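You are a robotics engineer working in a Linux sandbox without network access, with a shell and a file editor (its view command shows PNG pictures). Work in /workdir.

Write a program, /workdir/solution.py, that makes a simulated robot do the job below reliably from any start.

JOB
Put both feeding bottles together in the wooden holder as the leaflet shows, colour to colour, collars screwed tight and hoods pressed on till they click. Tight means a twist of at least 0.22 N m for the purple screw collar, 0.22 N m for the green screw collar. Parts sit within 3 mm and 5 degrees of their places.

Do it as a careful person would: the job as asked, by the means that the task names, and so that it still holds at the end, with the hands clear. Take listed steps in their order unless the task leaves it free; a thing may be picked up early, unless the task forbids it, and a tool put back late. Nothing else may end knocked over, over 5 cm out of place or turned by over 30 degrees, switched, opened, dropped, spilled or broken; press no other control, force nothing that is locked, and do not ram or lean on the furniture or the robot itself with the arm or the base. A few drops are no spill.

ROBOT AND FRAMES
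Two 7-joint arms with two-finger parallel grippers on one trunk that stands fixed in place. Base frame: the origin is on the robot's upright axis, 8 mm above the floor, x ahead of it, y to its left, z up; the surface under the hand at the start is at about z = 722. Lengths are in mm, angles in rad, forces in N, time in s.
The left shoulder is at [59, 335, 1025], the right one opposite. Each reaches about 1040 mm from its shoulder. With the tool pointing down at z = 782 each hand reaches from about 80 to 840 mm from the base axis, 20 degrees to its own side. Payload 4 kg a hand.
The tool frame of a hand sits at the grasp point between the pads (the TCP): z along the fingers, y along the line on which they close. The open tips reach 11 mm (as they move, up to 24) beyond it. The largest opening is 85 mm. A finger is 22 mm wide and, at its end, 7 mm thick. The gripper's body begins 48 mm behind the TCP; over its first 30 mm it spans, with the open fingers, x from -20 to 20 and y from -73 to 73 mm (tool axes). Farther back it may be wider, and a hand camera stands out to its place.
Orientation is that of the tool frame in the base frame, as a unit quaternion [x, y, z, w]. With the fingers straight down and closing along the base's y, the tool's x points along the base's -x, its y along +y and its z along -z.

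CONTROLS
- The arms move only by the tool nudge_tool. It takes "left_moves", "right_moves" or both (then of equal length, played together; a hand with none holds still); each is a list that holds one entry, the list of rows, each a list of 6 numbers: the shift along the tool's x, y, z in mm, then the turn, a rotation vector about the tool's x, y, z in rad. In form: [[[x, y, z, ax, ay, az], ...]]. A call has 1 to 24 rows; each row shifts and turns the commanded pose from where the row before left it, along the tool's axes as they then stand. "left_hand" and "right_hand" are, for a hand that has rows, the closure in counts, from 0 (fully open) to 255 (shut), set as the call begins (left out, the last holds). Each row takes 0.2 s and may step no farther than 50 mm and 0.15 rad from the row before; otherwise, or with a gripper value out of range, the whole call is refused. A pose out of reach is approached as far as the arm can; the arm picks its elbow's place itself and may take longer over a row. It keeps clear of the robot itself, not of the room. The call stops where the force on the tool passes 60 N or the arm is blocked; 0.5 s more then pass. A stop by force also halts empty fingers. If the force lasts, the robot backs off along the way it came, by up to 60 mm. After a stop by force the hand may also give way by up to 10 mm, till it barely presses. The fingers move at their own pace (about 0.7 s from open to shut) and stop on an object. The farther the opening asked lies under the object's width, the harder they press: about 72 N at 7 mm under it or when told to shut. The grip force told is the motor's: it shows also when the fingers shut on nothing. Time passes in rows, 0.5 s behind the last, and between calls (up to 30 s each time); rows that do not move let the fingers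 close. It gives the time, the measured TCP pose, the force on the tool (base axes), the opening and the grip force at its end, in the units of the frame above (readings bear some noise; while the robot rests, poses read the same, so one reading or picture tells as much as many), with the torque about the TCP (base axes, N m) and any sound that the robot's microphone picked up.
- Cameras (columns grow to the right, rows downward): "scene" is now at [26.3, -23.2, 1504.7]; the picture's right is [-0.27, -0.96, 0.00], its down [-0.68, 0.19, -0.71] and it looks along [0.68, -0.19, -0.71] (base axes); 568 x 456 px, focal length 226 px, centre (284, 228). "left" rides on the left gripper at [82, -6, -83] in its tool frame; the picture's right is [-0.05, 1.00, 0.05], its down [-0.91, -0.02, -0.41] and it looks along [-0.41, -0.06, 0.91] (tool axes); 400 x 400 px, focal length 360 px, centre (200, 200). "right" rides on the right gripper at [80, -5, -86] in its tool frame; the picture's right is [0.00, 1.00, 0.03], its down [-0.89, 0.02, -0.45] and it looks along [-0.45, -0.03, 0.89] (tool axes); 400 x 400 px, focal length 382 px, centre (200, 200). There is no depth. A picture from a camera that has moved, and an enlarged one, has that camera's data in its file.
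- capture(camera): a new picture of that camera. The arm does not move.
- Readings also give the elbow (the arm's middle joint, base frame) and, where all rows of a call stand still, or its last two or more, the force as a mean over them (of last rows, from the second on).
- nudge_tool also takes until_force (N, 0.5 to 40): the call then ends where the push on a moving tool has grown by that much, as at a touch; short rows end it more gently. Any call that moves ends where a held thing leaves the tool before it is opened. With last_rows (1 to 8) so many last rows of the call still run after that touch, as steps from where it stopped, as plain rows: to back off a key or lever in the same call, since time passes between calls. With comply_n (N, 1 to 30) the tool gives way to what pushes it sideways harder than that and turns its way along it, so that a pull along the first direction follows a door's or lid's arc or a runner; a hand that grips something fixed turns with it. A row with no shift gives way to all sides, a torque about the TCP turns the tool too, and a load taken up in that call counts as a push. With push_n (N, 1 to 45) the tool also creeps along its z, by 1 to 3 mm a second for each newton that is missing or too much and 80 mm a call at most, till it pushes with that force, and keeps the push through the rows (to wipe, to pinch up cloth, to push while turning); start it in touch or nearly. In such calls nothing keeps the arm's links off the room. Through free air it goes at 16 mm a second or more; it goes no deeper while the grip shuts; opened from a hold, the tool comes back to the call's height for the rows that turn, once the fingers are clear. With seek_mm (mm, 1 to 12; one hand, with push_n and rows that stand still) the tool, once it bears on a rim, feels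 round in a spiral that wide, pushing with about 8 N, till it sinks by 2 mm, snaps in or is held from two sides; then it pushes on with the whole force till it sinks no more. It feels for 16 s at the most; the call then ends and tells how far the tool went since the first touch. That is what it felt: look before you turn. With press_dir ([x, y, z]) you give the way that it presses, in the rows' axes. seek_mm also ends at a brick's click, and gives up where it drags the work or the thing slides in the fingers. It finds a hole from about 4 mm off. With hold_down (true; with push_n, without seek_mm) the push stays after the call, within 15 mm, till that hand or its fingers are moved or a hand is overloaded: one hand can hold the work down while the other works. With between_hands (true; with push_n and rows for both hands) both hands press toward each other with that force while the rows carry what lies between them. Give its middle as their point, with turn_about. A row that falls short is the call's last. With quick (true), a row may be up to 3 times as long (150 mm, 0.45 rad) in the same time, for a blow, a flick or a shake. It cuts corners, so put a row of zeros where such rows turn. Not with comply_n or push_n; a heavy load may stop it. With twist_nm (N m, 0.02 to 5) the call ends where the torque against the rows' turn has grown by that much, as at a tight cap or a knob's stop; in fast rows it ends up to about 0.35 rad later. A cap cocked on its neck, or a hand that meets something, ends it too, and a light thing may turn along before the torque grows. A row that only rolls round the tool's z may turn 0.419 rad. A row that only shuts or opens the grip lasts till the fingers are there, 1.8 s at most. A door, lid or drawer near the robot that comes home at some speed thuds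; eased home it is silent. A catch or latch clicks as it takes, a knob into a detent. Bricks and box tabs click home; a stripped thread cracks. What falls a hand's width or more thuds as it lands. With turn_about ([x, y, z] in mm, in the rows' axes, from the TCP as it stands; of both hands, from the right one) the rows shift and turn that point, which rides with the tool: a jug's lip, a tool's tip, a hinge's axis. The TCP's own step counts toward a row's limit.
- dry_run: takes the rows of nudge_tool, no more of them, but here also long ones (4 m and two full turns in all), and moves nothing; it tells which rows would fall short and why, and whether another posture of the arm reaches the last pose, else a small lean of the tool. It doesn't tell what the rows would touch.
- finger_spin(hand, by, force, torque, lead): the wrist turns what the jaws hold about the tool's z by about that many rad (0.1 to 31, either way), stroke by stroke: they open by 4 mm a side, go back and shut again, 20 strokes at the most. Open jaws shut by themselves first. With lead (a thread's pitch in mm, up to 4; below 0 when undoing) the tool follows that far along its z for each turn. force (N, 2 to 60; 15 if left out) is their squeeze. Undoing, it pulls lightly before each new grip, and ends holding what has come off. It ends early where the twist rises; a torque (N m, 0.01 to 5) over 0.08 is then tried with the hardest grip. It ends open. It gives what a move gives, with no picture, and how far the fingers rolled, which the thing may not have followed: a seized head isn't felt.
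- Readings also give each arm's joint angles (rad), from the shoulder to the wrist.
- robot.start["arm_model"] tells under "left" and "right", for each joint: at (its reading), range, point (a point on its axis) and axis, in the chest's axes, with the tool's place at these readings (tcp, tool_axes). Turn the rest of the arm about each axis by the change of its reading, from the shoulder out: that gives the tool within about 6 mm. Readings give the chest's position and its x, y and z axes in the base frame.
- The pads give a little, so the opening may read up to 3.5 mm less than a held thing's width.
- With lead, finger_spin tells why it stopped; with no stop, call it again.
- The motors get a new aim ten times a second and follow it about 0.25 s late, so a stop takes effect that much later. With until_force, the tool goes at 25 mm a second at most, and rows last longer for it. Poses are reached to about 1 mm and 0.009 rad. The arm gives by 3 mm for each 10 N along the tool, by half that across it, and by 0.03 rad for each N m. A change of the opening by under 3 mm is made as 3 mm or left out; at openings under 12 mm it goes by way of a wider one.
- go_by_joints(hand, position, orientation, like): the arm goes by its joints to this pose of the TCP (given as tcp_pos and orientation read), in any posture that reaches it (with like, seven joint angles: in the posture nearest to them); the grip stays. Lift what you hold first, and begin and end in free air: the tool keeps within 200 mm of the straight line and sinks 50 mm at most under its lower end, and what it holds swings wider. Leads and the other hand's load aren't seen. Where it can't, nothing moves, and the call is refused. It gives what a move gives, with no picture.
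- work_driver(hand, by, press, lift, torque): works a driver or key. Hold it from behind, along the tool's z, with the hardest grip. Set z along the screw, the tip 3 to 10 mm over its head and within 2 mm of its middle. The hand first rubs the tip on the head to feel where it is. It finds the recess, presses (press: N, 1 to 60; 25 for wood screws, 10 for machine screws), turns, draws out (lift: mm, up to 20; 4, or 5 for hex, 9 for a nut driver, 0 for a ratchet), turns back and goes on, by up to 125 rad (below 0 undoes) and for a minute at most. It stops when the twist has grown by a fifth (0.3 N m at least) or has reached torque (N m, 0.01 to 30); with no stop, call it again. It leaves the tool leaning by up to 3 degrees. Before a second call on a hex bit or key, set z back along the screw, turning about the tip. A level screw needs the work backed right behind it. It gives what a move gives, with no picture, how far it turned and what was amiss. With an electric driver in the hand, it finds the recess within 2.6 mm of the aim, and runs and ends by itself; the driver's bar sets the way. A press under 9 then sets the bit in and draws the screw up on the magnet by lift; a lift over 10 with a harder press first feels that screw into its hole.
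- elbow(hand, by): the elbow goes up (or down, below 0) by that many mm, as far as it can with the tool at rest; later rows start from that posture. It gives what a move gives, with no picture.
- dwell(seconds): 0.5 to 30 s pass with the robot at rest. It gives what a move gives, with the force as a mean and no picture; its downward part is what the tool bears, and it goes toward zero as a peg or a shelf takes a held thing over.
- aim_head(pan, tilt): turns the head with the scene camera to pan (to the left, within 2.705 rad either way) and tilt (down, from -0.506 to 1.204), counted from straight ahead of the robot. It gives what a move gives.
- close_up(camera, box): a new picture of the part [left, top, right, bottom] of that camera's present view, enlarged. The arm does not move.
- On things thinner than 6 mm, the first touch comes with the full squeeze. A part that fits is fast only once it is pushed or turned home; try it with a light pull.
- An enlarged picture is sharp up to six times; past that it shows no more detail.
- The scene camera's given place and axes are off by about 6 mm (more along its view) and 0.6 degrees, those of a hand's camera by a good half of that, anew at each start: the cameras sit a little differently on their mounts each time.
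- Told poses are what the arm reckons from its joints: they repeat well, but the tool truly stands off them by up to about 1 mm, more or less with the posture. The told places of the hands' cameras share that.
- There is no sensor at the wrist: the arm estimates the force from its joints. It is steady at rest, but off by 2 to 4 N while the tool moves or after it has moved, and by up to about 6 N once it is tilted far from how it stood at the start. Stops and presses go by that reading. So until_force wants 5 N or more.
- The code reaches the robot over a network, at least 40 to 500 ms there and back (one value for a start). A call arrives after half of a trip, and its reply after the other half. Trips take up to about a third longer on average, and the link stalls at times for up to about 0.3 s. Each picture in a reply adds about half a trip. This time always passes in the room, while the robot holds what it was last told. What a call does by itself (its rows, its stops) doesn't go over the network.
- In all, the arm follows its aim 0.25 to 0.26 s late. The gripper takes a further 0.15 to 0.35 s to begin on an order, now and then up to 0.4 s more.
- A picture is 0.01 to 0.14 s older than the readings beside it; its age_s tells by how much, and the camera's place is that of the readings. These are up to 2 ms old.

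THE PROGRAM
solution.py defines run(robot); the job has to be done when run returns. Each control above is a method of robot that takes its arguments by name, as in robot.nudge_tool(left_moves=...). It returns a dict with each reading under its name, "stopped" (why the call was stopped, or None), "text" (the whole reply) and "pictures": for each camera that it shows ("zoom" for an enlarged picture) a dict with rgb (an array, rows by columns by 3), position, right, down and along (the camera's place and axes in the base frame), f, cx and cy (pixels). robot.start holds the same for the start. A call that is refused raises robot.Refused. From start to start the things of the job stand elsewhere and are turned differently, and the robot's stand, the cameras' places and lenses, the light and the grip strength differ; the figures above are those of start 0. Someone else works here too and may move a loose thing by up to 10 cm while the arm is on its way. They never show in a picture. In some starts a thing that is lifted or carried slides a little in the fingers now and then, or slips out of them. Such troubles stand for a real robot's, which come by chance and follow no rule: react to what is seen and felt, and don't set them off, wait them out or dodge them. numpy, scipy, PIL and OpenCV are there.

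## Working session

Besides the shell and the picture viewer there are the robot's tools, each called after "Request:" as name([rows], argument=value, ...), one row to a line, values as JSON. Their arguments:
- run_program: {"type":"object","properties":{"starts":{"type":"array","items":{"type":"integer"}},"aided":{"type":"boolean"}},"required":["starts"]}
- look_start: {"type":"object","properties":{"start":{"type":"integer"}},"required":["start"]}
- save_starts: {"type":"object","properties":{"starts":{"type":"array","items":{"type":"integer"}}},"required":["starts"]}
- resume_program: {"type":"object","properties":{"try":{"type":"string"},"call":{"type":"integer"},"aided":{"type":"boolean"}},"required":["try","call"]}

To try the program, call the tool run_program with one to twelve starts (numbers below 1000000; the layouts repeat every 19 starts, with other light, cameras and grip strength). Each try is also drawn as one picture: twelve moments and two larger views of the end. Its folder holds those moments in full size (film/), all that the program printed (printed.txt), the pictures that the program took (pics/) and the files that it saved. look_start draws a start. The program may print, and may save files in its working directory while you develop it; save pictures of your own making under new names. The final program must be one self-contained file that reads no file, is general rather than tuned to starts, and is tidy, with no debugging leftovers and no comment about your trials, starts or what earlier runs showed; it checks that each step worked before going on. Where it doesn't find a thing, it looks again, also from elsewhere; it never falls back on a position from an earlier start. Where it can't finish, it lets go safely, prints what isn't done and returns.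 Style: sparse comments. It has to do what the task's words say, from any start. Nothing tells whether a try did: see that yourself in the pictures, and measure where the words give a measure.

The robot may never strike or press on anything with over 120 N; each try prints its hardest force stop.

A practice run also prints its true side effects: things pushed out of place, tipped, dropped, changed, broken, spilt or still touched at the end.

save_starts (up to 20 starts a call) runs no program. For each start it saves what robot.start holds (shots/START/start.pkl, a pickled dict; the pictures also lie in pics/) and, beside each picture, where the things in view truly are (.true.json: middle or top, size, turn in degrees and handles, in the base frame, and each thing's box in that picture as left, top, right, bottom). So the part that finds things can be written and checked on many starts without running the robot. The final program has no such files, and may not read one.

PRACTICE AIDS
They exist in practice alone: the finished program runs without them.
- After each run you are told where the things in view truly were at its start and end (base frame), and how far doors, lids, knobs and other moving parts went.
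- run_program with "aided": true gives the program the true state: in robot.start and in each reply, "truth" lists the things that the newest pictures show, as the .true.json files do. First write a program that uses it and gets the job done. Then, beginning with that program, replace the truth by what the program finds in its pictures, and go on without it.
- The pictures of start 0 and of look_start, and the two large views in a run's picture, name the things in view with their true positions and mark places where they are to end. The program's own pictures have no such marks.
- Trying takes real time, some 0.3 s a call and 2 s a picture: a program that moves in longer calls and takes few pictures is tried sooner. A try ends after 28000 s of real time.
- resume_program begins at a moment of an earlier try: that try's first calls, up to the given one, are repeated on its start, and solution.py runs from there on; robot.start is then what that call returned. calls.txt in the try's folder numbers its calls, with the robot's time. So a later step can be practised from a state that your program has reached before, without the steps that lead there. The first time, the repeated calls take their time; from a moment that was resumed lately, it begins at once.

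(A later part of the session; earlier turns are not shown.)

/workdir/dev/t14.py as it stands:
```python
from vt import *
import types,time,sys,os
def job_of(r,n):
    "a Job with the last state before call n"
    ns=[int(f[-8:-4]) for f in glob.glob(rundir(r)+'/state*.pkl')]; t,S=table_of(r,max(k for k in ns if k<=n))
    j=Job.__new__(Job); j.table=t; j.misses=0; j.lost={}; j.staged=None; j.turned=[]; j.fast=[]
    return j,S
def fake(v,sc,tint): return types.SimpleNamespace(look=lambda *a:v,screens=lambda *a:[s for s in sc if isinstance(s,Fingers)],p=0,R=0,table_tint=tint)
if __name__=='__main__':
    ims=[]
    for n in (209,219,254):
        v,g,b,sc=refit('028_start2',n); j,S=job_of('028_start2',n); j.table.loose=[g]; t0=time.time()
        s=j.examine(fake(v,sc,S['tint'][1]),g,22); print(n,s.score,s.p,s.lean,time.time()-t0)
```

```bash
cd /workdir; W=190 dev/tr 042_start35 12 4
```

```text
169 lower -> short 0.1 off [-0.83 -0.48] F [-1.5 0.7 1.9]
173 fit tube 0.86 p [675.6 -166.28 786.97] moved [0.71 -0.08 -1.31] lean 0.010 E[0.18, -0.56, -1.83]), 0)
173 seated -> True
173 t=315 add tube purple
173 t=315 pick left tube/[764.1 335.2 740.1]^0.00 0.00 0.30
176 fit tube 0.92 p [771.98 335.12 739.8 ] moved [7.89 -0.13 -0.29] lean 0.007 E[0.16, -0.16, 0. ]), 0)
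181 lower -> short -1.0 off [-0.2 0.24] F [-0.3 0.9 1.8]
182 fit tube 0.91 p [772.08 334.48 739.26] moved [0.1 -0.63 -0.54] lean 0.005 E[0.23, -0.73, -0.53]), 0)
184 grip -> left asked 8.1 got 14.7 F 32
185 grip -> left asked 1.1 got 14.7 F 32
186 t=332 put_on left purple
187 > go_by_joints left stopped (left hand): the held thing left the tool; the commanded pose thud, thud [648.1, -16.7, 1011.6] [-1.3, 0.6, 0.7]
187 TROUBLE in put_on the left hand was stopped on its way: stopped (left hand): the held thing left the tool; the commanded pose is now the measured one
187 t=334 recover True
188 > right thud [330.7, -518.4, 1059.9] [1.5, 0.9, 0.5]
193 t=339 add tube purple
193 t=339 put_on left purple
195 fit insert 0.76 p [652.51 -67.81 858.93] moved [-0.64 -1.6 0.15] lean 0.001 E[0.51, -0.82, -0.03]), 2)
196 fit tube 0.25 p [631.99 -35.9 900.36] moved [-0.02 9.82 -0.43] lean 0.171 E[-37.26, 123.79, 110.84]), 0)
196 TROUBLE in put_on the tube does not sit in the fingers as it should
--
211 fit tube 0.19 p [677.75 -81.88 804.79] moved [25.24 -14.07 16.51] lean 0.636 E[-23.01, 99.17, 6.17]), 0)
211 seated -> False
213 fit insert 0.79 p [653.2 -66.06 858.71] moved [0.7 1.75 0.14] lean 0.033 E[1.12, 0.62, -0.26]), 2)
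213 seated -> True
213 t=392 add tube purple
218 t=396 hunt (tube None)
231 fit tube 0.39 p [766.28 112.25 856.13] moved [-36.22 -3.23 85.93] lean 0.445 E[93.52, 256.77, 62.46]), 0)
243 fit tube 0.44 p [1056.06 331.74 774.04] moved [23.91 -27.08 -50.24] lean 0.553 E[357.17, 486.54, -22.25]), 0)
258 fit tube 0.56 p [1037.96 433.26 863.27] moved [-4.33 25.35 53.59] lean 2.563 E[385.3 , 583.3 , -17.76]), 0)
258 hunt -> tube/[1038. 433.3 863.3]^2.56:0.56
258 stopover -> (inf left 1.90 3.05 6.28 tube/[509.8 40. 738.3]^1.53)
258 t=476 drag tube/[1038. 433.3 863.3]^2.56
258 TROUBLE in dragging the tube is out of reach
258 t=476 recover False
265 t=490 review purple
267 fit tube 0.14 p [677.58 -80.7 805.41] moved [24.37 -14.64 17.13] lean 0.647 E[-24.07, 99.65, 6.47]), 0)
267 seated -> False
269 fit insert 0.79 p [653.4 -65.69 858.82] moved [0.2 0.36 0.26] lean 0.034 E[1.32, 0.98, -0.14]), 2)
269 seated -> True
269 t=500 add tube purple
274 t=505 hunt (tube None)
287 fit tube 0.63 p [840.38 -142.74 862.67] moved [-0.52 -5.22 2.27] lean 0.399 ERR 
287 hunt -> tube/[840.4 -142.7 862.7]^0.40:0.63
287 t=534 pick left tube/[840.4 -142.7 862.7]^0.40 3.00 1.20
293 fit tube 0.24 p [833.92 -151.06 866.56] moved [-6.46 -8.32 3.89] lean 0.424 ERR 
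293 TROUBLE in pick the tube is not where it was seen
```

```bash
cd /workdir; sed -n 290,440p src/h_job.py
```

```text
        return match

    def examine(self, hand, body, search):
        """Measures a loose part anew and enters it in the map."""
        table, match = self.table, self.glance(hand, body, search + 4)
        seen = match(body, ASKEW if table.perched(body) else sliding(body, 4, 0.7), search, tries=4)
        if search > 10:
            plain = body.lean < 0.1 and seen.score > 0.55
            guesses = [pose.posed(pose.p + at_height(body.middle - pose.middle, 0))
                       for pose in table.poses(*body.sort, fallen=True) if abs(pose.axis[2]) > 0.99 or not plain]
            rivals = [seen, clearest(match(guess, sliding(guess, 4, 0.7), search, 3) for guess in guesses)]
            rivals += [] if plain else [wobbled(match, rivals)]
            doubts = 0.08 * table.perched(body), 0.02, 0.1
            seen = rivals[np.argmax([b.score - doubt - table.afloat(b, [body]) for b, doubt in zip(rivals, doubts)])]
        table.loose.remove(body)
        if seen.score < SURE:
            self.misses, self.lost[body.sort] = self.misses + 1, [body.middle]
            raise Trouble(f"the {body.kind} is not where it was seen")
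        table.loose.append(seen)
        self.staged = seen if body is self.staged else None
        return seen

    def examine_held(self, hand):
        """Measures how the load sits in the fingers."""
        if not hand.grips:
            raise Trouble(f"the {hand.held.kind} has slipped out of the fingers")
        seen = fit_held(hand.look(hand.load, 10), hand.load, Fingers(hand.p, hand.R, hand.opening))
        if seen.score < 0.8 * SURE:
            raise Trouble(f"the {seen.kind} does not sit in the fingers as it should")
        hand.held = seen.seen_from(hand.p, hand.R)

    def base_of(self, colour):
        """The thing by which the next part's seat is measured."""
        return ([self.table.holder] + [b for b in self.table.stacks[colour] if b.kind != "tube"])[-1]

    def examine_fixed(self, hand, colour):
        """Measures anew where a bottle, or its empty hole, is."""
        table, body = self.table, self.base_of(colour)
        seen = self.glance(hand, body, 16)(body, sliding(body, 3, 0.7), 14, tries=4)
        if seen.score < 0.85 * SURE:
            raise Trouble(f"the {body.kind} is not where it was")
        if body is table.holder:
            table.move_holder(seen)
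        else:
            table.move_stack(colour, seen.p)

    # handling

    def lower(self, hand, p, R, step=2.5):
        """Moves down to p, feeling for a touch; tells how far short it ended."""
        touches = 0
        for _ in range(12):
            before = hand.p[2]
            goal = p if before - p[2] < 16 * step else at_height(p, before - 12 * step)
            touched = bool(hand.move(goal, R, step, until_force=TOUCH)["stopped"])
            touches += touched
            if hand.p[2] < p[2] + 2.7 or hand.p[2] > before - 0.7 or touches == 3 or (goal is p and not touched):
                break
        return hand.p[2] - p[2]

    def pick(self, hand, body, yaw, tilt):
        """Lifts a part, unless it turns out to lie in a way that needs another grip; tells whether it did."""
        table, width, planned = self.table, width_of(body, tilt), body
        self.park(self.plan.other(hand))
        hand.grip(width + SPARE)
        p, R = grasp_pose(body, yaw, tilt)
        rise = UP * max(55, body.surface[:, 2].max() + 40 - p[2])
        self.approach(hand, p + rise, R, body)
        for search in (22, 8, 8, 8):
            if search > 10 or share_shown(hand.camera(hand.p, hand.R), body, self.screens(hand, body)) > 0.3:
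                body = self.examine(hand, body, search)
            if angle(planned.axis, body.axis) > 0.3 or abs(planned.middle[2] - body.middle[2]) > 15:
                return False
            self.fumbles += search > 10
            body.R = swing(planned.axis, body.axis) @ planned.R
            p, R = grasp_pose(body, yaw, tilt)
            slack = 7 if table.perched(body) else 3
            if length(hand.p - p) < slack:
                break
            if search > 10:
                self.line_up(hand, p + rise, R)
            else:
                hand.settle(at_height(p, hand.p[2]), R)
            if self.lower(hand, p, R, 5) > slack:
                raise Trouble(f"the fingers met something beside the {body.kind}")
        hand.settle(p, R)
        closed = width - (4.5 if body.kind == "hood" else 7)
        hand.grip(closed)
        least, more = (1.5, 3.3) if body.kind in SOFT else (40, 7)
        if hand.reading("grip_force") < least:
            hand.grip(closed - more)
        table.loose.remove(body)
        if not hand.grips or hand.opening > width + 4:
            hand.grip(width + SPARE)
            raise Trouble(f"the fingers missed the {body.kind}")
        squash = min(1, hand.opening / width) if body.kind in SOFT else 1
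        held = Body(body.kind, body.p, body.scale, body.R @ turn(UP * yaw), body.colour, squash)
        hand.held = held.seen_from(hand.p, hand.R)
        hand.held.p[1] -= hand.held.at(GRIPS[body.kind][1])[1]
        if hand.move(hand.p + rise, step=12)["stopped"] or not hand.grips:
            raise Trouble(f"the {body.kind} did not come up with the hand")
        self.misses = self.fumbles = 0
        return True

    def upright_pose(self, hand, R, foot, axis=UP):
        """The tool's pose, near R, in which its load stands at `foot`."""
        R = swing(R @ hand.held.axis, axis) @ R
        return foot - R @ hand.held.p, R

    def release(self, hand):
        """Lets go and lifts the hand clear; gives the body as it was left."""
        load = hand.load
        hand.grip(width_of(load, hand.load_tilt) + SPARE)
        hand.held = None
        hand.move(hand.p + UP * max(40, load.surface[:, 2].max() + 38 - hand.p[2]), step=15)
        return Body(load.kind, load.p, load.scale, load.R, load.colour)

    def set_down(self, hand, goal, R):
        """Puts the load on a bare place of the table."""
        self.travel(hand, *self.upright_pose(hand, R, goal.p + UP * 40, goal.axis))
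        self.examine_held(hand)
        p, R = self.upright_pose(hand, hand.R, goal.p, goal.axis)
        hand.settle(p + UP * 12, R)
        self.lower(hand, p - UP, R)
        self.table.loose.append(goal.posed(at_height(self.release(hand).p, goal.p[2])))

    def drag(self, body):
        """Draws a part that the fingers cannot get round to a freer place."""
        self.misses += 1
        hand, p, R, _ = self.plan.dragging(body)
        self.park(self.plan.other(hand))
        self.approach(hand, p + UP * 60, R, body)
        body = self.examine(hand, body, 22)
        hand, p, R, shift = self.plan.dragging(body)
        self.park(self.plan.other(hand))
        self.travel(hand, p + UP * 60, R)
        hand.grip(0)
        self.table.loose.remove(body)
        self.misses, self.fumbles, self.lost[body.sort] = 0, 0, [body.middle + shift]
        on_it = hand.move(p, step=2.5, until_force=5)["stopped"]
        hand.move(hand.p + shift - UP * 3 * bool(on_it), step=4, until_force=2 * TOUCH)
        hand.move(hand.p + UP * 50, step=15)
        hand.grip(40)

    def put_on(self, hand, colour):
        """Sets the load into its seat on one of the bottles."""
        table, kind, self.doubtful = self.table, hand.held.kind, colour
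        stack, seat, rim = table.stacks[colour], table.seat(kind, colour), table.rim_of(colour)
        cost, yaw = self.plan.best_yaw(hand, hand.held.posed(seat, np.eye(3)), hand.load_tilt, stack, rim + 45 - seat[2])
        if not np.isfinite(cost):
```

```bash
cd /workdir; W=220 dev/lg 042_start35 186 212; sed -n 186,192p runs/042_start35/calls.txt | cut -c1-300
```

```text
186 t=332 put_on left purple
187 > go_by_joints left stopped (left hand): the held thing left the tool; the commanded pose thud, thud [648.1, -16.7, 1011.6] [-1.3, 0.6, 0.7]
187 TROUBLE in put_on the left hand was stopped on its way: stopped (left hand): the held thing left the tool; the commanded pose is now the measured one
187 t=334 recover True
188 > nudge_tool right thud [330.7, -518.4, 1059.9] [1.5, 0.9, 0.5]
193 read_overview -> holder/[663.9 -116.7 734.1]^0.00:0.00 stand/[760.2 310.1 733.8]^0.00:0.92 teat/[643.7 -256.2 734.1]^0.00:0.78 teat/[688.1 94.1 734.1]^0.00:0.75 hood/purple[757. -334.1 734.1]^0.00:0.65 collar/purple[
193 t=339 add tube purple
193 t=339 put_on left purple
195 fit insert 0.76 p [652.51 -67.81 858.93] moved [-0.64 -1.6 0.15] lean 0.001 ERR (([0.51, -0.82, -0.03]), 2)
196 fit tube 0.25 p [631.99 -35.9 900.36] moved [-0.02 9.82 -0.43] lean 0.171 ERR (([-37.26, 123.79, 110.84]), 0)
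196 TROUBLE in put_on the tube does not sit in the fingers as it should
196 t=345 recover False
197 t=354 put_aside left
202 lower -> short 0.1 off [-0.6 -0.3] F [-1.6 0.6 -0.5]
209 read_overview -> holder/[663.9 -116.7 734.1]^0.00:0.00 stand/[760.2 310.1 733.8]^0.00:0.92 teat/[643.6 -256.2 734.1]^0.00:0.78 teat/[688. 94.1 734.1]^0.00:0.75 hood/purple[757.1 -334. 734. ]^0.00:0.66 collar/purple[7
209 t=382 review purple
211 fit tube 0.19 p [677.75 -81.88 804.79] moved [25.24 -14.07 16.51] lean 0.636 ERR (([-23.01, 99.17, 6.17]), 0)
211 seated -> False
186 331.9 s nudge_tool
187 334.1 s go_by_joints
188 335.7 s nudge_tool
189 339.3 s go_by_joints
190 339.4 s capture
191 339.6 s close_up
192 339.7 s close_up
```

```bash
cd /workdir; cat src/f_arm.py
```

```text
# ---------------------------------------------------------------- arms

LINKS = (420.8, 314.4, 309.5)
PAD = 11
PAD_BALLS = 12
# An arm that is held farther than this off its aim counts as blocked.
MOST_GIVE = 38


class Rig:
    """The robot with its latest readings."""

    def __init__(self, robot):
        self.robot, self.readings = robot, robot.start

    def call(self, control, **arguments):
        try:
            reply = getattr(self.robot, control)(**arguments)
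        except self.robot.Refused as refusal:
            raise Refusal(f"{control} was refused: {refusal}") from None
        if "left_tcp_pos" in reply:
            self.readings = reply
        return reply


class Hand:
    """One arm. `held` is the body in its fingers, in the tool's frame."""

    def __init__(self, rig, name):
        self.rig, self.name, self.side = rig, name, SIDES[name]
        self.shoulder = np.array(rig.readings["chest position"]) + [60, 329 * self.side, 0]
        self.signs = np.array([-self.side, 1, self.side, 1, self.side, 1, self.side])
        self.rest = self.shoulder + [270, 190 * self.side, 35], tool_axes(0.6 * self.side)
        view = View.of(rig.readings["pictures"][name])
        self.lens = View(view.rgb, (view.eye - self.p) @ self.R, view.axes @ self.R, view.f, view.centre)
        self.camera_error, self.table_tint = np.zeros(6), np.zeros(3)
        self.held = None

    def reading(self, what):
        return np.array(self.rig.readings[f"{self.name}_{what}"], float)

    @property
    def p(self):
        return self.reading("tcp_pos")

    @property
    def R(self):
        return Rotation.from_quat(self.reading("orientation")).as_matrix()

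    @property
    def q(self):
        return self.reading("joint angles") * self.signs

    @property
    def opening(self):
        return float(self.reading("grip_width"))

    @property
    def grips(self):
        return self.reading("grip_force") > 0.7

    @property
    def load(self):
        return self.held.carried(self.p, self.R)

    @property
    def load_tilt(self):
        return float(np.arctan2(self.held.axis[0], -self.held.axis[2]))

    def joints(self, p, R, like=np.zeros(7)):
        """The joint angles for a pose with the elbow up and the forearm rolled as in `like`, or None."""
        upper, fore, hand = LINKS
        wrist = p - R[:, 2] * hand - self.shoulder
        bend = (wrist @ wrist - upper ** 2 - fore ** 2) / (2 * upper * fore)
        if not -0.75 < bend < 0.93 or wrist[0] < 120:
            return None
        elbow = np.arccos(bend)
        lift = angle(wrist, UP) - np.arcsin(fore * np.sin(elbow) / length(wrist))
        M = (turn(UP * heading(wrist)) @ turn([0, lift + elbow, 0])).T @ R
        roll = like[4] + wrap(2 * (heading(M[:, 2]) - like[4])) / 2
        M = turn(-UP * roll) @ M
        q = np.array([heading(wrist), lift, 0, elbow, roll, np.arctan2(M[0, 2], M[2, 2]),
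                      np.arctan2(-M[1, 0], -M[1, 1])])
        return q if abs(q[5]) < 1.95 and (abs(q[6]) < 2.85 or like.any()) else None

    def chain(self, q):
        """The shoulder, elbow, wrist and TCP at these joint angles, and the tool's axes."""
        points, R = [self.shoulder], np.eye(3)
        for k, link in enumerate(LINKS):
            R = R @ turn(UP * q[2 * k]) @ turn([0, q[2 * k + 1], 0])
            points.append(points[-1] + R[:, 2] * link)
        return np.array(points), R @ turn(UP * (q[6] + np.pi))

    def balls(self, p, R, q, opening):
        """Balls (x, y, z, radius) that fill the finger pads, then the rest of the hand and the arm."""
        half, tip = opening / 2, tip_reach(opening)
        finger = np.array([(6, half + 4, tip - 5, 5.5), (5, half + 7, tip - 15, 8), (5, half + 7, tip - 29, 8),
                           (8, half + 10, tip - 44, 10), (7, half + 25, tip - 53, 11),
                           (7, half / 2 + 44, tip - 77, 12), (7, 62, tip - 101, 12), (0, 13, -71, 21)])
        fingers = (finger[:, None] * [[1, 1, 1, 1], [-1, 1, 1, 1], [1, -1, 1, 1], [-1, -1, 1, 1]]).reshape(-1, 4)
        camera = self.lens.eye - 17 * self.lens.axes[2]
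        balls = np.vstack([fingers, [(*camera, 24), (-45, 0, -106, 28), (58, 20, -160, 32), (58, -20, -160, 32)],
                           [(0, 0, z, 45) for z in (-135, -190, -250)]])
        balls[:, :3] = p + balls[:, :3] @ R.T
        joints = self.chain(q)[0]
        arm = np.vstack([np.linspace(joints[0], joints[1], 7), np.linspace(joints[1], joints[2], 7)])
        return np.vstack([balls, np.c_[arm, np.full(len(arm), 58)]])

    def present_balls(self):
        return self.balls(self.p, self.R, self.q, self.opening)

    def nudge(self, rows, **options):
        for first in range(0, len(rows), 24):
            moves = {f"{self.name}_moves": [np.array(rows[first:first + 24], float).tolist()]}
            reply = self.rig.call("nudge_tool", **moves, **options)
            if reply["stopped"]:
                break
        return reply

    def follow(self, poses, **options):
        path = [(self.p, self.R), *poses]
        return self.nudge([[*(b - a) @ A, *turn_of(A.T @ B)] for (a, A), (b, B) in zip(path, path[1:])], **options)

    def move(self, p, R=None, step=30.0, **options):
        """A straight move in rows of at most `step` mm."""
        p0, R0 = self.p, self.R
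        w = np.zeros(3) if R is None else turn_of(R @ R0.T)
        n = int(max(length(p - p0) / step, length(w) / 0.12)) + 1
        return self.follow([(p0 + (p - p0) * k / n, turn(w * k / n) @ R0) for k in range(1, n + 1)], **options)

    def settle(self, p, R):
        """A straight move that is repeated till the tool is just there."""
        for _ in range(3):
            if self.move(p, R)["stopped"]:
                raise Trouble(f"the {self.name} hand was stopped on its way")
            if length(self.p - p) < 0.5:
                break

    def swing_to(self, p, R, q):
        """Goes by the joints to a pose and a posture; in several legs if it is refused in one."""
        def leg(place, axes, posture):
            reply = self.rig.call("go_by_joints", hand=self.name, position=place.tolist(),
                                  orientation=Rotation.from_matrix(axes).as_quat().tolist(),
                                  like=(posture * self.signs).tolist())
            if reply["stopped"] or length(self.p - place) > 15:
                raise Trouble(f"the {self.name} hand was stopped on its way: {reply['stopped']}")

        try:
            leg(p, R, q)
        except Refusal:
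            for between in np.linspace(self.q, q, 6)[1:-1]:
                joints, axes = self.chain(between)
                with contextlib.suppress(Refusal):
                    leg(joints[-1], axes, between)
            leg(p, R, q)

    def grip(self, opening):
        for _ in range(3):
            if not self.nudge([np.zeros(6)] * 3, **{f"{self.name}_hand": counts(opening)})["stopped"]:
                break

    def press(self, force):
        """Pushes straight down with a force, or till something snaps. Gives the way back and whether it did."""
        height, idle = self.p[2], self.reading("contact_force")[2]
        depth, push, stiffness, snapped = 0.0, 0.0, 2.6, False
        while push < force - 3 and not snapped:
            step = min((force - push) / stiffness, MOST_GIVE - max(idle, 0) - depth + height - self.p[2])
            if step < 1:
                break
            reply = self.move(self.p - UP * step, step=4)
            snapped = any(sound in str(reply.get("heard")) for sound in ("snap", "click"))
            if reply["stopped"]:
                return np.zeros(3), snapped
            gain = self.reading("contact_force")[2] - idle - push
            depth, push, stiffness = depth + step, push + gain, np.clip(gain / step, 1.4, 5)
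            if height - self.p[2] > 18:
                break
        return UP * depth, snapped

    def camera(self, p, R):
        lens = self.lens
        return View(lens.rgb, p + R @ lens.eye, lens.axes @ R.T, lens.f, lens.centre).corrected(self.camera_error)

    def screens(self, p, R):
        """What of the hand hides things from its camera."""
        return [Fingers(p, R, self.opening)] + ([self.held.carried(p, R)] if self.held else [])

    def look(self, body=None, margin=0.0):
        """A picture, enlarged to a body and a margin round it."""
        if body is None:
            picture = self.rig.call("capture", camera=self.name)["pictures"][self.name]
        else:
            view = self.camera(self.p, self.R)
            pixels = np.clip(view.project(body.surface), 0, view.size)
            side = np.ptp(pixels, axis=0).max() + 2 * margin / view.mm_per_pixel(body.middle)
            side = int(np.clip(side, view.size.min() / 6, view.size.min()))
            corner = np.clip((pixels.min(axis=0) + pixels.max(axis=0) - side) / 2, 0, view.size - side).astype(int)
            box = [*corner.tolist(), *(corner + side).tolist()]
            picture = self.rig.call("close_up", camera=self.name, box=box)["pictures"]["zoom"]
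        return View.of(picture).corrected(self.camera_error)
```

```bash
cd /workdir; ls runs/042_start35 | grep -v "^f0\|^state" ; ls runs/042_start35 | grep "^state" | tr '\n' ' '; ls runs/042_start35/pics | sed -n '60,80p' | tr '\n' ' '; cat dev/zdebug.py | head -90
```

```text
calls.txt
film
film.png
log.txt
pics
printed.txt
solution.py
state0017.pkl state0028.pkl state0058.pkl state0086.pkl state0116.pkl state0142.pkl state0173.pkl 127_zoom.png 128_zoom.json 128_zoom.png 141_zoom.json 141_zoom.png 146_zoom.json 146_zoom.png 149_zoom.json 149_zoom.png 157_zoom.json 157_zoom.png 158_zoom.json 158_zoom.png 170_zoom.json 170_zoom.png 175_zoom.json 175_zoom.png 181_zoom.json 181_zoom.png 191_zoom.json 191_zoom.png 

# ======== development only
import pickle, time, traceback
from PIL import Image
np.set_printoptions(precision=2, suppress=True, linewidth=200)
LOG=open('log.txt','w',buffering=1); G={'n':0,'truth':[],'fits':[],'job':None}
def log(*a): print(G['n'],*a,file=LOG)
def flush_fit():
    F=G['fits']
    if F:
        n,v,g,b,sc,T=max(F,key=lambda f:f[3].score); G['fits']=[]
        im=v.rgb.copy()
        for u in outline(v,b,sc)[1]: im[int(u[1]+.5),int(u[0]+.5)]=(255,0,0)
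        cv2.putText(im,'%.2f'%b.score,(2,26),0,.45,(255,255,0)); Image.fromarray(im).save('f%04d_%s.png'%(n,b.kind))
        pickle.dump(((v.eye,v.axes,v.f,v.centre),[(x.kind,x.p,x.scale,x.R,x.colour,x.squash) if isinstance(x,Body) else (x.p,x.R,x.half*2) for x in [F[0][2],b,*sc]]),open('f%04d.pkl'%n,'wb'))
        c=[o for o in T if b.kind in o['name'].split()[-1]]
        e=min(((b.middle-o['centre'],o['tilt']) for o in c),key=lambda t:length(t[0]),default='')
        print(n,'   fit',b.kind,'%.2f'%b.score,'(first %.2f of %d)'%(F[0][3].score,len(F)),'p',b.p,'moved',b.p-F[0][2].p,'lean %.3f'%b.lean,'ERR',e,file=LOG)
_call=Rig.call
def call(self,control,**k):
    flush_fit(); G['n']+=1
    r=_call(self,control,**k)
    if r.get('truth'): G['truth']=r['truth']
    if 'seek_mm' in k: log('   SEEK',[l for l in r['text'].splitlines() if not l.startswith(('left_','right_','chest','clock','head'))])
    if 'twist_nm' in k:
        h='left' if 'left_moves' in k else 'right'; log('   TWIST %.2f'%k['twist_nm'],len(k[h+'_moves'][0]),str(r['stopped'])[11:18],r.get('heard',''),'F',r[h+'_grip_force'],r[h+'_grip_width'],r[h+'_tcp_pos'],r[h+'_contact_force'],r[h+'_ft_torque'][2])
    elif r.get('stopped') or r.get('heard') or 'out of reach' in r['text']:
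        h=k.get('hand') or ('left' if 'left_moves' in k else 'right')
        log('   >',control,h,(r.get('stopped') or '')[:70],r.get('heard',''),'SHORT'*('out of reach' in r['text']),r.get(h+'_tcp_pos'),r.get(h+'_contact_force'))
    return r
Rig.call=call
_fit=fit
def fit(view,guess,free,screens=(),*a,**k):
    b=_fit(view,guess,free,screens,*a,**k)
    if view.size[0]==400: G['fits'].append((G['n'],view,guess.posed(guess.p),b,[s.posed(s.p) if isinstance(s,Body) else s for s in screens],G['truth']))
    return b
def short(a):
    if isinstance(a,Hand): return a.name
    if isinstance(a,Body): return '%s/%s%s^%.2f'%(a.kind,a.colour or '',a.p.round(1),a.lean)
    if isinstance(a,np.ndarray): return str(a.round(1)) if a.ndim==1 else 'R'
    if isinstance(a,(tuple,list)): return '('+' '.join(map(short,a))+')'
    if isinstance(a,float): return '%.2f'%a
    return str(a)
def trace(cls,name,after=None,before=True):
    f=getattr(cls,name)
    def g(self,*a,**k):
        flush_fit()
        if before: log('t=%.0f'%G['job'].rig.readings['clock'],name,*map(short,a))
        try: r=f(self,*a,**k)
        except Exception as t:
            flush_fit()
            if not hasattr(t,'seen'): t.seen=1; log('TROUBLE in',name,t if isinstance(t,Trouble) else traceback.format_exc().replace('\n',' | '))
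            raise
        flush_fit()
        if after: log('  ',name,'->',after(self,r,*a))
        return r
    setattr(cls,name,g)
def state(job):
    B=lambda x:x and (x.kind,x.p,x.scale,x.R,x.colour,x.squash); t=job.table
    pickle.dump(dict(tint=[h.table_tint for h in job.hands],fast=[(c,i) for c,s in t.stacks.items() for i,b in enumerate(s) if b in job.fast],err=[h.camera_error for h in job.hands],lens=[(h.lens.eye,h.lens.axes,h.lens.f,h.lens.centre) for h in job.hands],head=job.head_error,top=t.tint,z=t.z,scale=t.scale,rim=t.rim,holder=B(t.holder),stand=B(t.stand),
        loose=[B(b) for b in t.loose],stacks={c:[B(b) for b in s] for c,s in t.stacks.items()},clutter=np.packbits(t.clutter<0)),open('state%04d.pkl'%G['n'],'wb'))
for n in('pick','put_on','set_down','recover','review','put_aside','drag'): trace(Job,n)
for n in('add','screw','push_home'): trace(Job,n,lambda s,r,*a:state(s))
trace(Job,'calibrate',lambda s,r,*a:(state(s),[h.camera_error*[1,1,1,57,57,57] for h in s.hands],s.head_error*[1,1,1,57,57,57],s.table.z,s.table.scale))
trace(Job,'read_overview',lambda s,r:' '.join(short(b)+':%.2f'%b.score for b in [s.table.holder,s.table.stand,*s.table.loose] if b),False)
trace(Job,'lower',lambda s,r,h,p,*a:'short %.1f off %s F %s'%(r,(h.p-p)[:2],h.reading('contact_force')),False)
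trace(Hand,'press',lambda s,r,f:(round(r[0][2],1),r[1],s.p,s.reading('contact_force'),'tip %.1f'%((s.p[2]+s.R[2,2]*24.3-11*abs(s.R[2,0])*(s.R[2,0]>.05)-G['job'].table.z)/G['job'].table.scale-10)),False); trace(Job,'seated',lambda s,r,*a:r,False)
trace(Job,'hunt',lambda s,r,*a:short(r)+':%.2f'%r.score); trace(Strokes,'run_down',lambda s,r,*a:r)
trace(Hand,'grip',lambda s,r,w:'%s asked %.1f got %.1f F %.0f'%(s.name,w,s.opening,s.reading('grip_force')),False)
for n in('stopover','screwing','dragging','holder_place'): trace(Planner,n,lambda s,r,*a:short(r),False)
_init=Job.__init__
def init(self,robot): G['job']=self; _init(self,robot)
Job.__init__=init
_print=print
def print(*a,**k): _print(*([a[0][:110].replace('While ','').replace('the ','')] if len(a)==1 and not k and isinstance(a[0],str) else a),**k)
_run=run
def run(robot):
    t0=time.time(); c0=time.process_time()
    try: _run(robot)
    finally: flush_fit(); print('real %.0f cpu %.0f'%(time.time()-t0,time.process_time()-c0))
```

```bash
cd /workdir; cat src/g_plan.py
```

```text
# ---------------------------------------------------------------- planning

# The width at which a part is gripped, and the height on it down to which the fingers reach.
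GRIPS = {"bottle": (52, 66), "insert": (22.4, 11.2), "tube": (15, 91), "teat": (27.6, 6),
         "collar": (46.5, 3), "hood": (48, 14), "holder": (52, 23)}
# A grip that comes from a part's foot end takes it by its middle, where these have another width.
GIRTHS = {"insert": 35.6, "tube": 8.4}
STEADY_AT = 58
TILTS = (0, 0.15, 0.3, 0.45, 0.6, 0.75, 0.9, 1.05, 1.2, 1.4, 1.9, 2.1, 2.4, 2.75, np.pi,
         -0.2, -0.45, -0.7, -0.9, -1.1, -1.4, -1.9, -2.1, -2.4, -2.75)
# How much wider than a part the fingers are opened.
SPARE, SNUG = 20, 11


def width_of(body, tilt=0.0):
    return (abs(tilt) > 1.7 and GIRTHS.get(body.kind) or GRIPS[body.kind][0]) * body.scale


def grasp_pose(body, yaw, tilt, low=None):
    """The tool's pose for a grip across the body's axis; yaw and tilt count in the body's frame."""
    R = body.R @ tool_axes(yaw, tilt)
    corner = np.sign(tilt) * PAD * (R[:, 0] - np.cos(2 * tilt) * body.R @ level(yaw))
    tip = body.at(low or GRIPS[body.kind][1]) + corner if abs(tilt) < 1.7 else body.middle + 6 * R[:, 2]
    tip[2] = max(tip[2], body.bottom + 2 + PAD * abs(R[2, 0]))
    return tip - R[:, 2] * tip_reach(width_of(body, tilt)), R


def lowest_tip(R):
    """From the TCP to where the shut finger tips touch something level."""
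    return R[:, 2] * tip_reach(0) - PAD * R[:, 0] * (R[2, 0] > 0.05)


def cheapest(options):
    return min(options, key=lambda option: option[0])


def ball_gap(a, b):
    return float((cdist(a[:, :3], b[:, :3]) - a[:, 3:] - b[:, 3]).min())


class Planner:
    """Chooses hands, grips, viewpoints and paths that are in reach and clear of things."""

    def __init__(self, table, hands):
        self.table, self.hands = table, hands
        self.tried = []

    def other(self, hand):
        return self.hands[hand is self.hands[0]]

    def gap(self, hand, p, R, q, but=()):
        """How far the hand and its load keep off the table, its things and the other arm."""
        balls = hand.balls(p, R, q, hand.opening)
        if hand.held:
            balls = np.vstack([balls, dots(hand.held.carried(p, R).surface[::9])])
        return min(self.table.clearance(balls, but), (balls[:, 2] - balls[:, 3]).min() - self.table.z,
                   ball_gap(balls, self.other(hand).present_balls()))

    def clear_poses(self, hand, poses, gap):
        return [(p, R) for p, R in poses if (q := hand.joints(p, R)) is not None and self.gap(hand, p, R, q) > gap]

    def effort(self, hand, body, yaw, tilt, but, rise=70.0, low=None, spare=SPARE):
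        """How awkward it is to come down on a body with this grip."""
        p, R = grasp_pose(body, yaw, tilt, low)
        if R[2, 2] > 0.05:
            return np.inf
        q, raised = hand.joints(p, R), hand.joints(p + UP * rise, R)
        if q is None or raised is None:
            return np.inf
        balls = hand.balls(p, R, q, width_of(body, tilt) + spare)
        heights = balls[:, 2] - balls[:, 3]
        gap = min(self.table.clearance(balls, but), heights[PAD_BALLS:].min() - self.table.z)
        if gap < -6 or heights.min() < min(body.bottom, self.table.z):
            return np.inf
        strain = sum(max(0, 0.7 - j[3]) + 3 * max(0, 0.45 - abs(j[5])) for j in (q, raised))
        return strain + 0.12 * abs(q[6]) + 0.2 * abs(q[4]) + max(0, 18 - gap) ** 2 / 80 + 2 * max(0, 2 - gap)

    def best_yaw(self, hand, body, tilt, but, rise=70.0):
        across = heading(body.R[2])
        ways = [(3 * abs(roll), across + half + roll) for half in (0, np.pi) for roll in (0, -0.2, 0.2, -0.42, 0.42)]
        ways = [(0, yaw) for yaw in HEADINGS] if abs(body.axis[2]) > 0.95 else ways
        return cheapest((cost + self.effort(hand, body, yaw, tilt, but, rise), yaw) for cost, yaw in ways)

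    def carry(self, body, goal, beside, rise):
        """The cheapest way to take a body to a goal in one grip: (cost, hand, tilt, yaw there, yaw at the goal)."""
        ways, picks, puts = [], [], []
        for hand, tilt in itertools.product(self.hands, [t for t in TILTS if abs(t) > 1.7 or body.lean < 2.05]):
            hides_tip = body.kind == "tube" and 0.5 < tilt < 1
            failures = sum(h is hand and abs(t - tilt) < 0.25 for h, t in self.tried)
            slant = abs(tilt) + 0.2 * (tilt < 0) + 1.5 * hides_tip + max(0, failures - 1) ** 2 / 2
            pick, yaw = self.best_yaw(hand, body, tilt, [body])
            put, goal_yaw = self.best_yaw(hand, goal, tilt, [body, *beside], rise)
            ways.append((pick + put + slant, hand, tilt, yaw, goal_yaw))
            picks.append(pick + slant / 2)
            puts.append(put + slant)
        return cheapest(ways), min(picks) + min(puts)

    def stopover(self, body):
        """A bare place to set a body down at for a better grip, as upright as can be, and the way there."""
        options = []
        for lean in [0.95 * (body.lean > 2.05)] * (body.kind != "tube") + FALLEN[body.kind]:
            rest = body.posed(body.p, turn([0, lean, 0]))
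            for spot in self.table.free_spots(but=[body])[:12:4]:
                there = rest.posed(rest.p + spot - rest.middle).resting(self.table.z)
                goals = [there.turned(turn(UP * a), spot) for a in (HEADINGS[::3] if 0 < lean < 3 else [0])]
                options += [(*self.carry(body, goal, [], 70)[0], goal) for goal in goals]
                if cheapest(options)[0] < 2 + 2 * body.lean:
                    return cheapest(options)
            if cheapest(options)[0] < 10:
                break
        return cheapest(options)

    def dragging(self, body):
        """How shut finger tips, behind a body or on it, draw it to a freer place: (hand, place, axes, shift)."""
        table, options = self.table, [(np.inf,)]
        for a, behind in itertools.product(HEADINGS[::2], (True, False)):
            way = level(a)
            places = [body.middle + far * way for far in (15, 50)]
            room = sum(min(45, table.clearance(dots(place), [body])) for place in places)
            cost = 0.2 * length(places[1][:2] - [560, 0]) - room - 8 * behind
            back = ((body.middle - body.surface) @ way).max() + 16 if behind else -5
            for hand, tilt, yaw in itertools.product(self.hands, (0, 0.3, 0.6, 0.9), HEADINGS[::3]):
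                R, shift = tool_axes(yaw, tilt), (50 + 10 * behind) * way
                p = body.middle - back * way - lowest_tip(R)
                poses = [(place, R, hand.joints(place, R)) for place in (p + 4 * UP, p + 60 * UP, p + shift + 4 * UP)]
                if cost + 8 * tilt > cheapest(options)[0] or any(q is None for _, _, q in poses):
                    continue
                gap = min(table.clearance(hand.balls(*pose, 0), [body]) for pose in poses)
                if gap > -8 and not (behind and min(table.clearance(hand.balls(*pose, 0)) for pose in poses[:2]) < 0):
                    options.append((cost + 8 * tilt + 4 * max(0, 6 - gap), hand, p, R, shift))
        if len(options) == 1 or (body.kind in ("bottle", "tube") and body.lean < 0.3):
            raise Trouble(f"the {body.kind} is out of reach")
        return cheapest(options)[1:]

    def vantage(self, hand, p, R, body):
        """A pose near (p, R) from which the hand's camera sees as much as it can of a body."""
        others, options = self.table.bodies(but=[body]), [(np.inf,)]
        sideways = [np.zeros(3)] + [level(a) * r for r in (30, 60) for a in HEADINGS[::3]]
        sights = [hand.lens.eye + far * np.array([x, y, 1]) @ hand.lens.axes
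                  for x in (-0.25, 0, 0.25) for y in (-0.2, 0.1, 0.35) for far in (200, 270, 340)]
        places = [p + UP * up + side for up in (0, 35, 70, 120) for side in sideways]
        for nod, spin in itertools.product((0, -0.3, -0.6, 0.3), (0, 0.5, -0.5)):
            axes = turn(UP * spin) @ R @ turn([0, nod, 0])
            for place in places + [body.middle - axes @ sight for sight in sights]:
                detour = 0.002 * length(place - p) + 0.7 * abs(nod) + 0.4 * abs(spin)
                q = hand.joints(place, axes) if detour < cheapest(options)[0] else None
                if q is None or self.gap(hand, place, axes, q) < 12:
                    continue
                view = hand.camera(place, axes)
                end_on = max(0, 0.25 - angle(view.eye - body.middle, body.axis)) * (body.kind in ("bottle", "hood"))
                shown = share_shown(view, body, hand.screens(place, axes) + others)
                options.append((1 - shown + end_on + detour, place, axes))
        if len(options) == 1:
            raise Trouble(f"there is no clear view of the {body.kind}")
        return cheapest(options)[1:]

    def path(self, hand, p, R):
        """Three poses by which the hand gets to (p, R) over whatever stands between, and its posture at the second."""
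        def raised(place, axes, z):
            place = at_height(place, max(place[2], z))
            inward = -level(heading(place - axes[:, 2] * LINKS[2] - hand.shoulder))
            places = (place + inward * d for d in (0, 15, -15, 30, -30, 60, -60, 100, 150))
            return next(((v, axes) for v in places if hand.joints(v, axes) is not None), None)

        options = []
        for z in min(p[2], hand.p[2]) + np.arange(0, 330, 30):
            poses = [raised(hand.p, hand.R, 0), raised(hand.p, hand.R, z), raised(p, R, z), (p, R)]
            if None in poses or hand.joints(p, R) is None:
                continue
            qs = [hand.joints(*pose, like) for pose, like in zip(poses, [hand.q] * 2 + [hand.joints(p, R)] * 2)]
            gaps = []
            for a, b in zip(qs, qs[1:]):
                for q in np.linspace(a, b, int(abs(b - a) @ [25, 20, 0, 15, 8, 8, 3]) + 2):
                    joints, axes = hand.chain(q)
                    gaps.append(self.gap(hand, joints[-1], axes, q))
            if min(gaps) > min(25, gaps[0] - 1, gaps[-1] - 1):
                return *poses[1:], qs[2]
            options.append((-min(gaps), (*poses[1:], qs[2])))
        if not options or cheapest(options)[0] > -3:
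            raise Trouble(f"the {hand.name} hand has no clear way")
        return cheapest(options)[1]

    def screwing(self, stack):
        """How a collar is best turned: cost, (hand, first yaw, tilt, stroke), the other hand's (yaw, tilt)."""
        bottle, collar = (b.posed(b.p, np.eye(3)) for b in (stack[0], stack[-1]))
        yaws = np.arange(48) * np.pi / 24

        def grips(hand, body, tilt, rise, low=None):
            for yaw in yaws:
                cost = self.effort(hand, body, yaw, tilt, stack, rise, low, SNUG)
                p, R = grasp_pose(body, yaw, tilt, low)
                balls = hand.balls(p, R, hand.joints(p, R), width_of(body) + SNUG) if cost < 12 else None
                yield cost, (yaw, tilt), balls

        def crowding(balls, others):
            gap = 15 if balls is None or others is None else ball_gap(balls, others)
            return max(0, 15 - gap) ** 2 / 15

        options = [(np.inf, None, None)]
        for hand in self.hands:
            holds = [g for tilt in (1.1, 1.25, 1.4, 1.55) for g in grips(self.other(hand), bottle, tilt, 130, STEADY_AT)]
            holds = sorted((g for g in holds if g[0] < 12), key=lambda g: g[0]) + [(25, None, None)]
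            for tilt in TILTS[:9]:
                turns = list(grips(hand, collar, tilt, 65))
                for cost, hold, holding in holds:
                    if cost + 2 * tilt > cheapest(options)[0]:
                        break
                    costs = [c + crowding(balls, holding) for c, _, balls in turns]
                    for steps in (2, 3, 4, 6, 8, 12, 16, 20, 24):
                        worst = np.max([np.roll(costs, k) for k in range(steps + 1)], axis=0)
                        options.append((cost + worst.min() + 2 * tilt + 10 / steps,
                                        (hand, yaws[np.argmin(worst)], tilt, yaws[steps]), hold))
        return cheapest(options)

    def holder_place(self):
        """Where the holder had best stand for screwing, there or close by, and the (hand, yaw, tilt) to slide it."""
        table, holder = self.table, self.table.holder

        def awkwardness(place):
            later = copy.copy(table)
            later.holder, later.loose = place, [b for b in table.loose if b.kind in ORDER[4:]]
            later.stacks = {c: [Body(kind, later.seat(kind, c), table.scale) for kind in ORDER[:5]] for c in COLOURS}
            return max(Planner(later, self.hands).screwing(stack)[0] for stack in later.stacks.values())

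        options = [(awkwardness(holder), holder, None)]
        inward = heading(max((hand.shoulder - holder.p for hand in self.hands), key=length))
        shifts = [np.zeros(3)] + [far * level(inward + a) for far in (42, 84) for a in (0, 0.6, -0.6)]
        moves = [(4 + (length(shift) / 42) ** 2 + 2 * abs(a), shift, a) for shift in shifts for a in (0, 0.45, -0.45)]
        for bother, shift, a in sorted(moves[1:], key=lambda move: move[0]):
            place = holder.posed(holder.p + shift, turn(UP * a) @ holder.R)
            room = table.clearance(dots(place.edges(UP, 4)[0] - UP * 25), [holder])
            if room > 15 and bother + 1.5 < cheapest(options)[0]:
                grips = itertools.product(self.hands, (np.pi / 2, -np.pi / 2), (0, 0.2, -0.2))
                cost, grip = cheapest((max(self.effort(hand, b, *way, [holder]) for b in (holder, place)), (hand, *way))
                                      for hand, *way in grips)
                options.append((awkwardness(place) + bother + cost, place, grip))
        return cheapest(options)[1:]

    def reach_for(self, body, beside):
        """The handiest way to come down on a body's top: the hand and the tool's axes."""
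        over = body.posed(body.top - UP * GRIPS[body.kind][1] * body.scale, np.eye(3))
        options = []
        for hand, tilt in itertools.product(self.hands, TILTS[:7]):
            cost, yaw = self.best_yaw(hand, over, tilt, beside, 45)
            options.append((cost + 2 * tilt, hand, tool_axes(yaw, tilt)))
        if not np.isfinite(cheapest(options)[0]):
            raise Trouble(f"the {body.kind} is out of reach")
        return cheapest(options)[1:]
```

View /workdir/runs/042_start35/film.png

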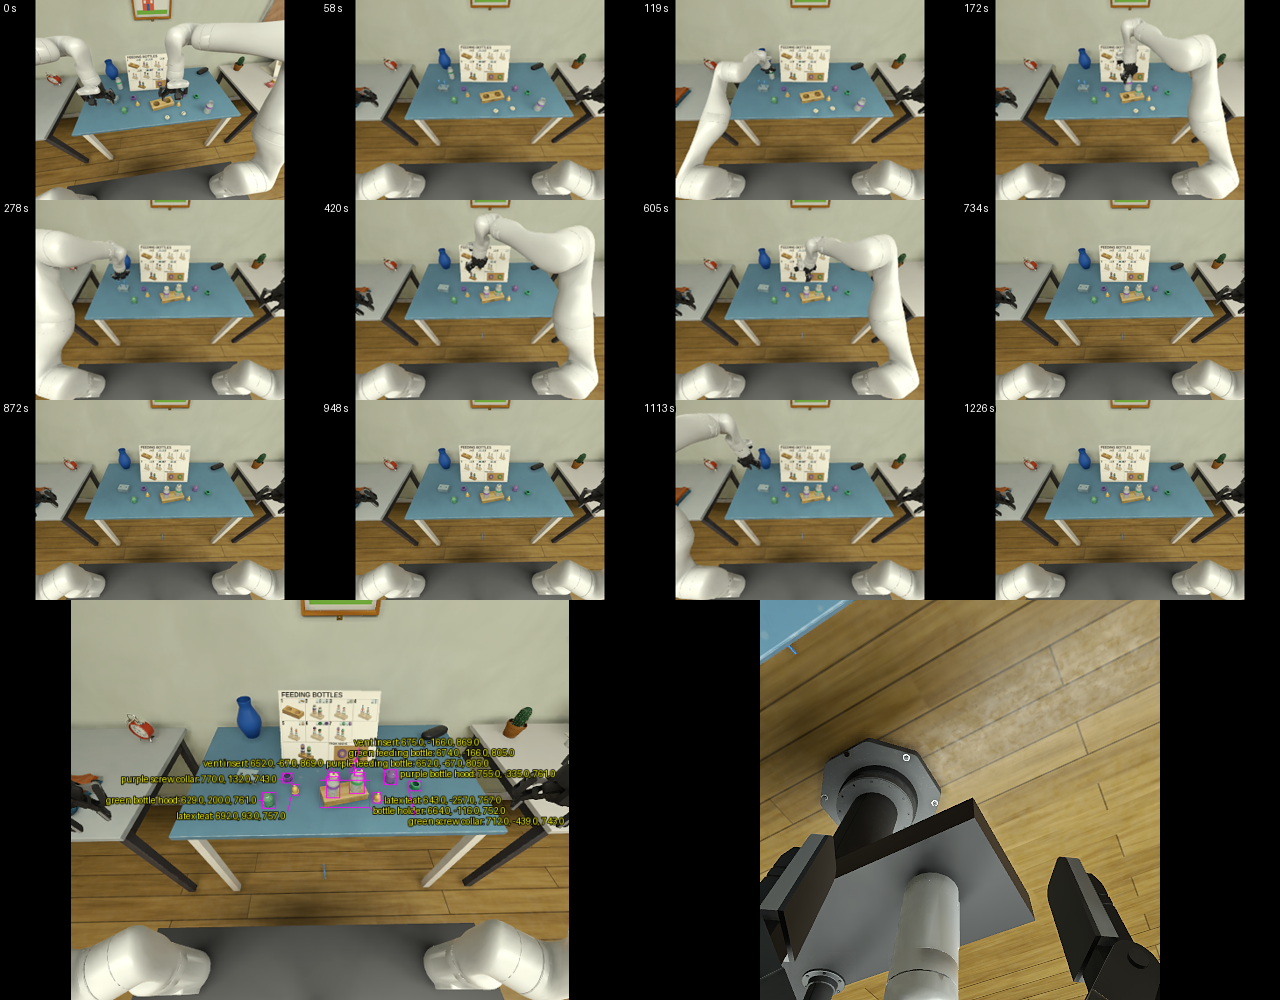

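```bash
cd /workdir; W=200 dev/tr 042_start55 9 3; cat dev/t28.py
```

```text
510 seated -> True
513 t=860 add hood purple
513 t=860 pick right hood/purple[604.4 47. 736. ]^0.00 0.52 0
518 fit hood 0.71 p [603.06 46.81 735.43] moved [-1.38 -0.23 -0.53] lean 0.001 E[-0.94, 0.83, -0.47]), 0)
522 lower -> short 0.6 off [0.35 0.37] F [0.7 -0.3 1.1]
523 fit hood 0.75 p [602.85 46.8 735.57] moved [-0.21 -0.02 0.14] lean 0.002 E[-1.18, 0.82, -0.34]), 0)
525 grip -> right asked 41.9 got 44.1 F 15
526 t=884 put_on right purple
528 > go_by_joints right stopped (right hand): the held thing left the tool; the commanded pose thud [651.7, -202.2, 962.8] [1.9, -5.8, 0.8]
528 TROUBLE in put_on the right hand was stopped on its way: stopped (right hand): the held thing left the tool; the commanded pose is now the measured one
--
572 seated -> True
572 t=941 add hood green
572 t=941 pick right hood/green[588.2 -549.7 735.9]^0.00 5.76 0
576 fit hood 0.64 p [588.34 -549.01 735.23] moved [0.14 0.72 -0.69] lean 0.000 E[-0.66, 1.99, -0.68]), 0)
578 lower -> short -0.7 off [-0.44 0.3 ] F [1.4 -0.7 0.7]
579 fit hood 0.74 p [588.08 -548.78 734.97] moved [-0.26 0.24 -0.26] lean 0.000 E[-0.92, 2.23, -0.94]), 0)
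581 grip -> right asked 41.9 got 44.4 F 15
582 t=955 put_on right green
584 > go_by_joints right stopped (right hand): the held thing left the tool; the commanded pose thud [612.8, -455.0, 962.0] [1.7, 2.5, -0.1]
584 TROUBLE in put_on the right hand was stopped on its way: stopped (right hand): the held thing left the tool; the commanded pose is now the measured one
--
596 t=968 add hood green
596 stopover -> (13.95 right 1.90 6.70 6.28 hood/green[541.6 41.6 759.2]^1.57)
596 t=968 pick right hood/green[565.2 -420. 759.1]^1.57 6.70 1.90
600 fit hood 0.62 p [566.38 -419.64 759.84] moved [1.13 0.39 0.69] lean 1.619 E[0.15, 1.82, -0.41]), 90)
605 > right touch 11 [568.1, -441.0, 774.0] [0.0, -0.4, 1.6]
605 lower -> short 2.5 off [0.02 0.39] F [0. -0.4 1.6]
606 fit hood 0.76 p [567.42 -419.75 758.21] moved [0.59 -0.25 0.04] lean 1.572 E[0.89, 1.57, -0.83]), 90)
610 grip -> right asked 41.9 got 44.4 F 15
611 t=1000 set_down right hood/green[541.6 41.6 759.2]^1.57 R
611 TROUBLE in set_down the right hand has no clear way
from t14 import *
def full_job(r,n):
    j0,S=job_of(r,n); st=dict(pickle.load(open('/workdir/shots/0/start.pkl','rb')))
    j=Job(types.SimpleNamespace(start=st)); j.table=j.plan.table=j0.table; j.head_error=S['head']
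    for h,e,l,x in zip(j.hands,S['err'],S['lens'],S['tint']): h.camera_error=e; h.lens=View(h.lens.rgb,*l); h.table_tint=x; place(h,*h.rest)
    return j
def place(h,p,R,w=None):
    r=h.rig.readings; r[h.name+'_tcp_pos']=p; r[h.name+'_orientation']=Rotation.from_matrix(R).as_quat(); r[h.name+'_joint angles']=h.joints(p,R)*h.signs
    if w is not None: r[h.name+'_grip_width']=w
if __name__=='__main__':
    j=full_job('036_start59',202); t=j.table; h=j.hands[1]
    v,g,b,sc=refit('036_start59',216); F=sc[0]; place(h,F.p,F.R,F.half*2); h.held=sc[1].seen_from(F.p,F.R)
    print(F.p,F.R,h.q,v.project(g.middle)); body=t.stacks['green'][-1]; R=F.R
    for far in(200,270,340):
      for y in(-.2,.1,.35):
        pl=body.middle-R@(h.lens.eye+far*np.array([0.25,y,1])@h.lens.axes); q=h.joints(pl,R)
        print(far,y,pl,q is not None and (j.plan.gap(h,pl,R,q),share_shown(h.camera(pl,R),body,h.screens(pl,R)+t.bodies(but=[body]))))
```

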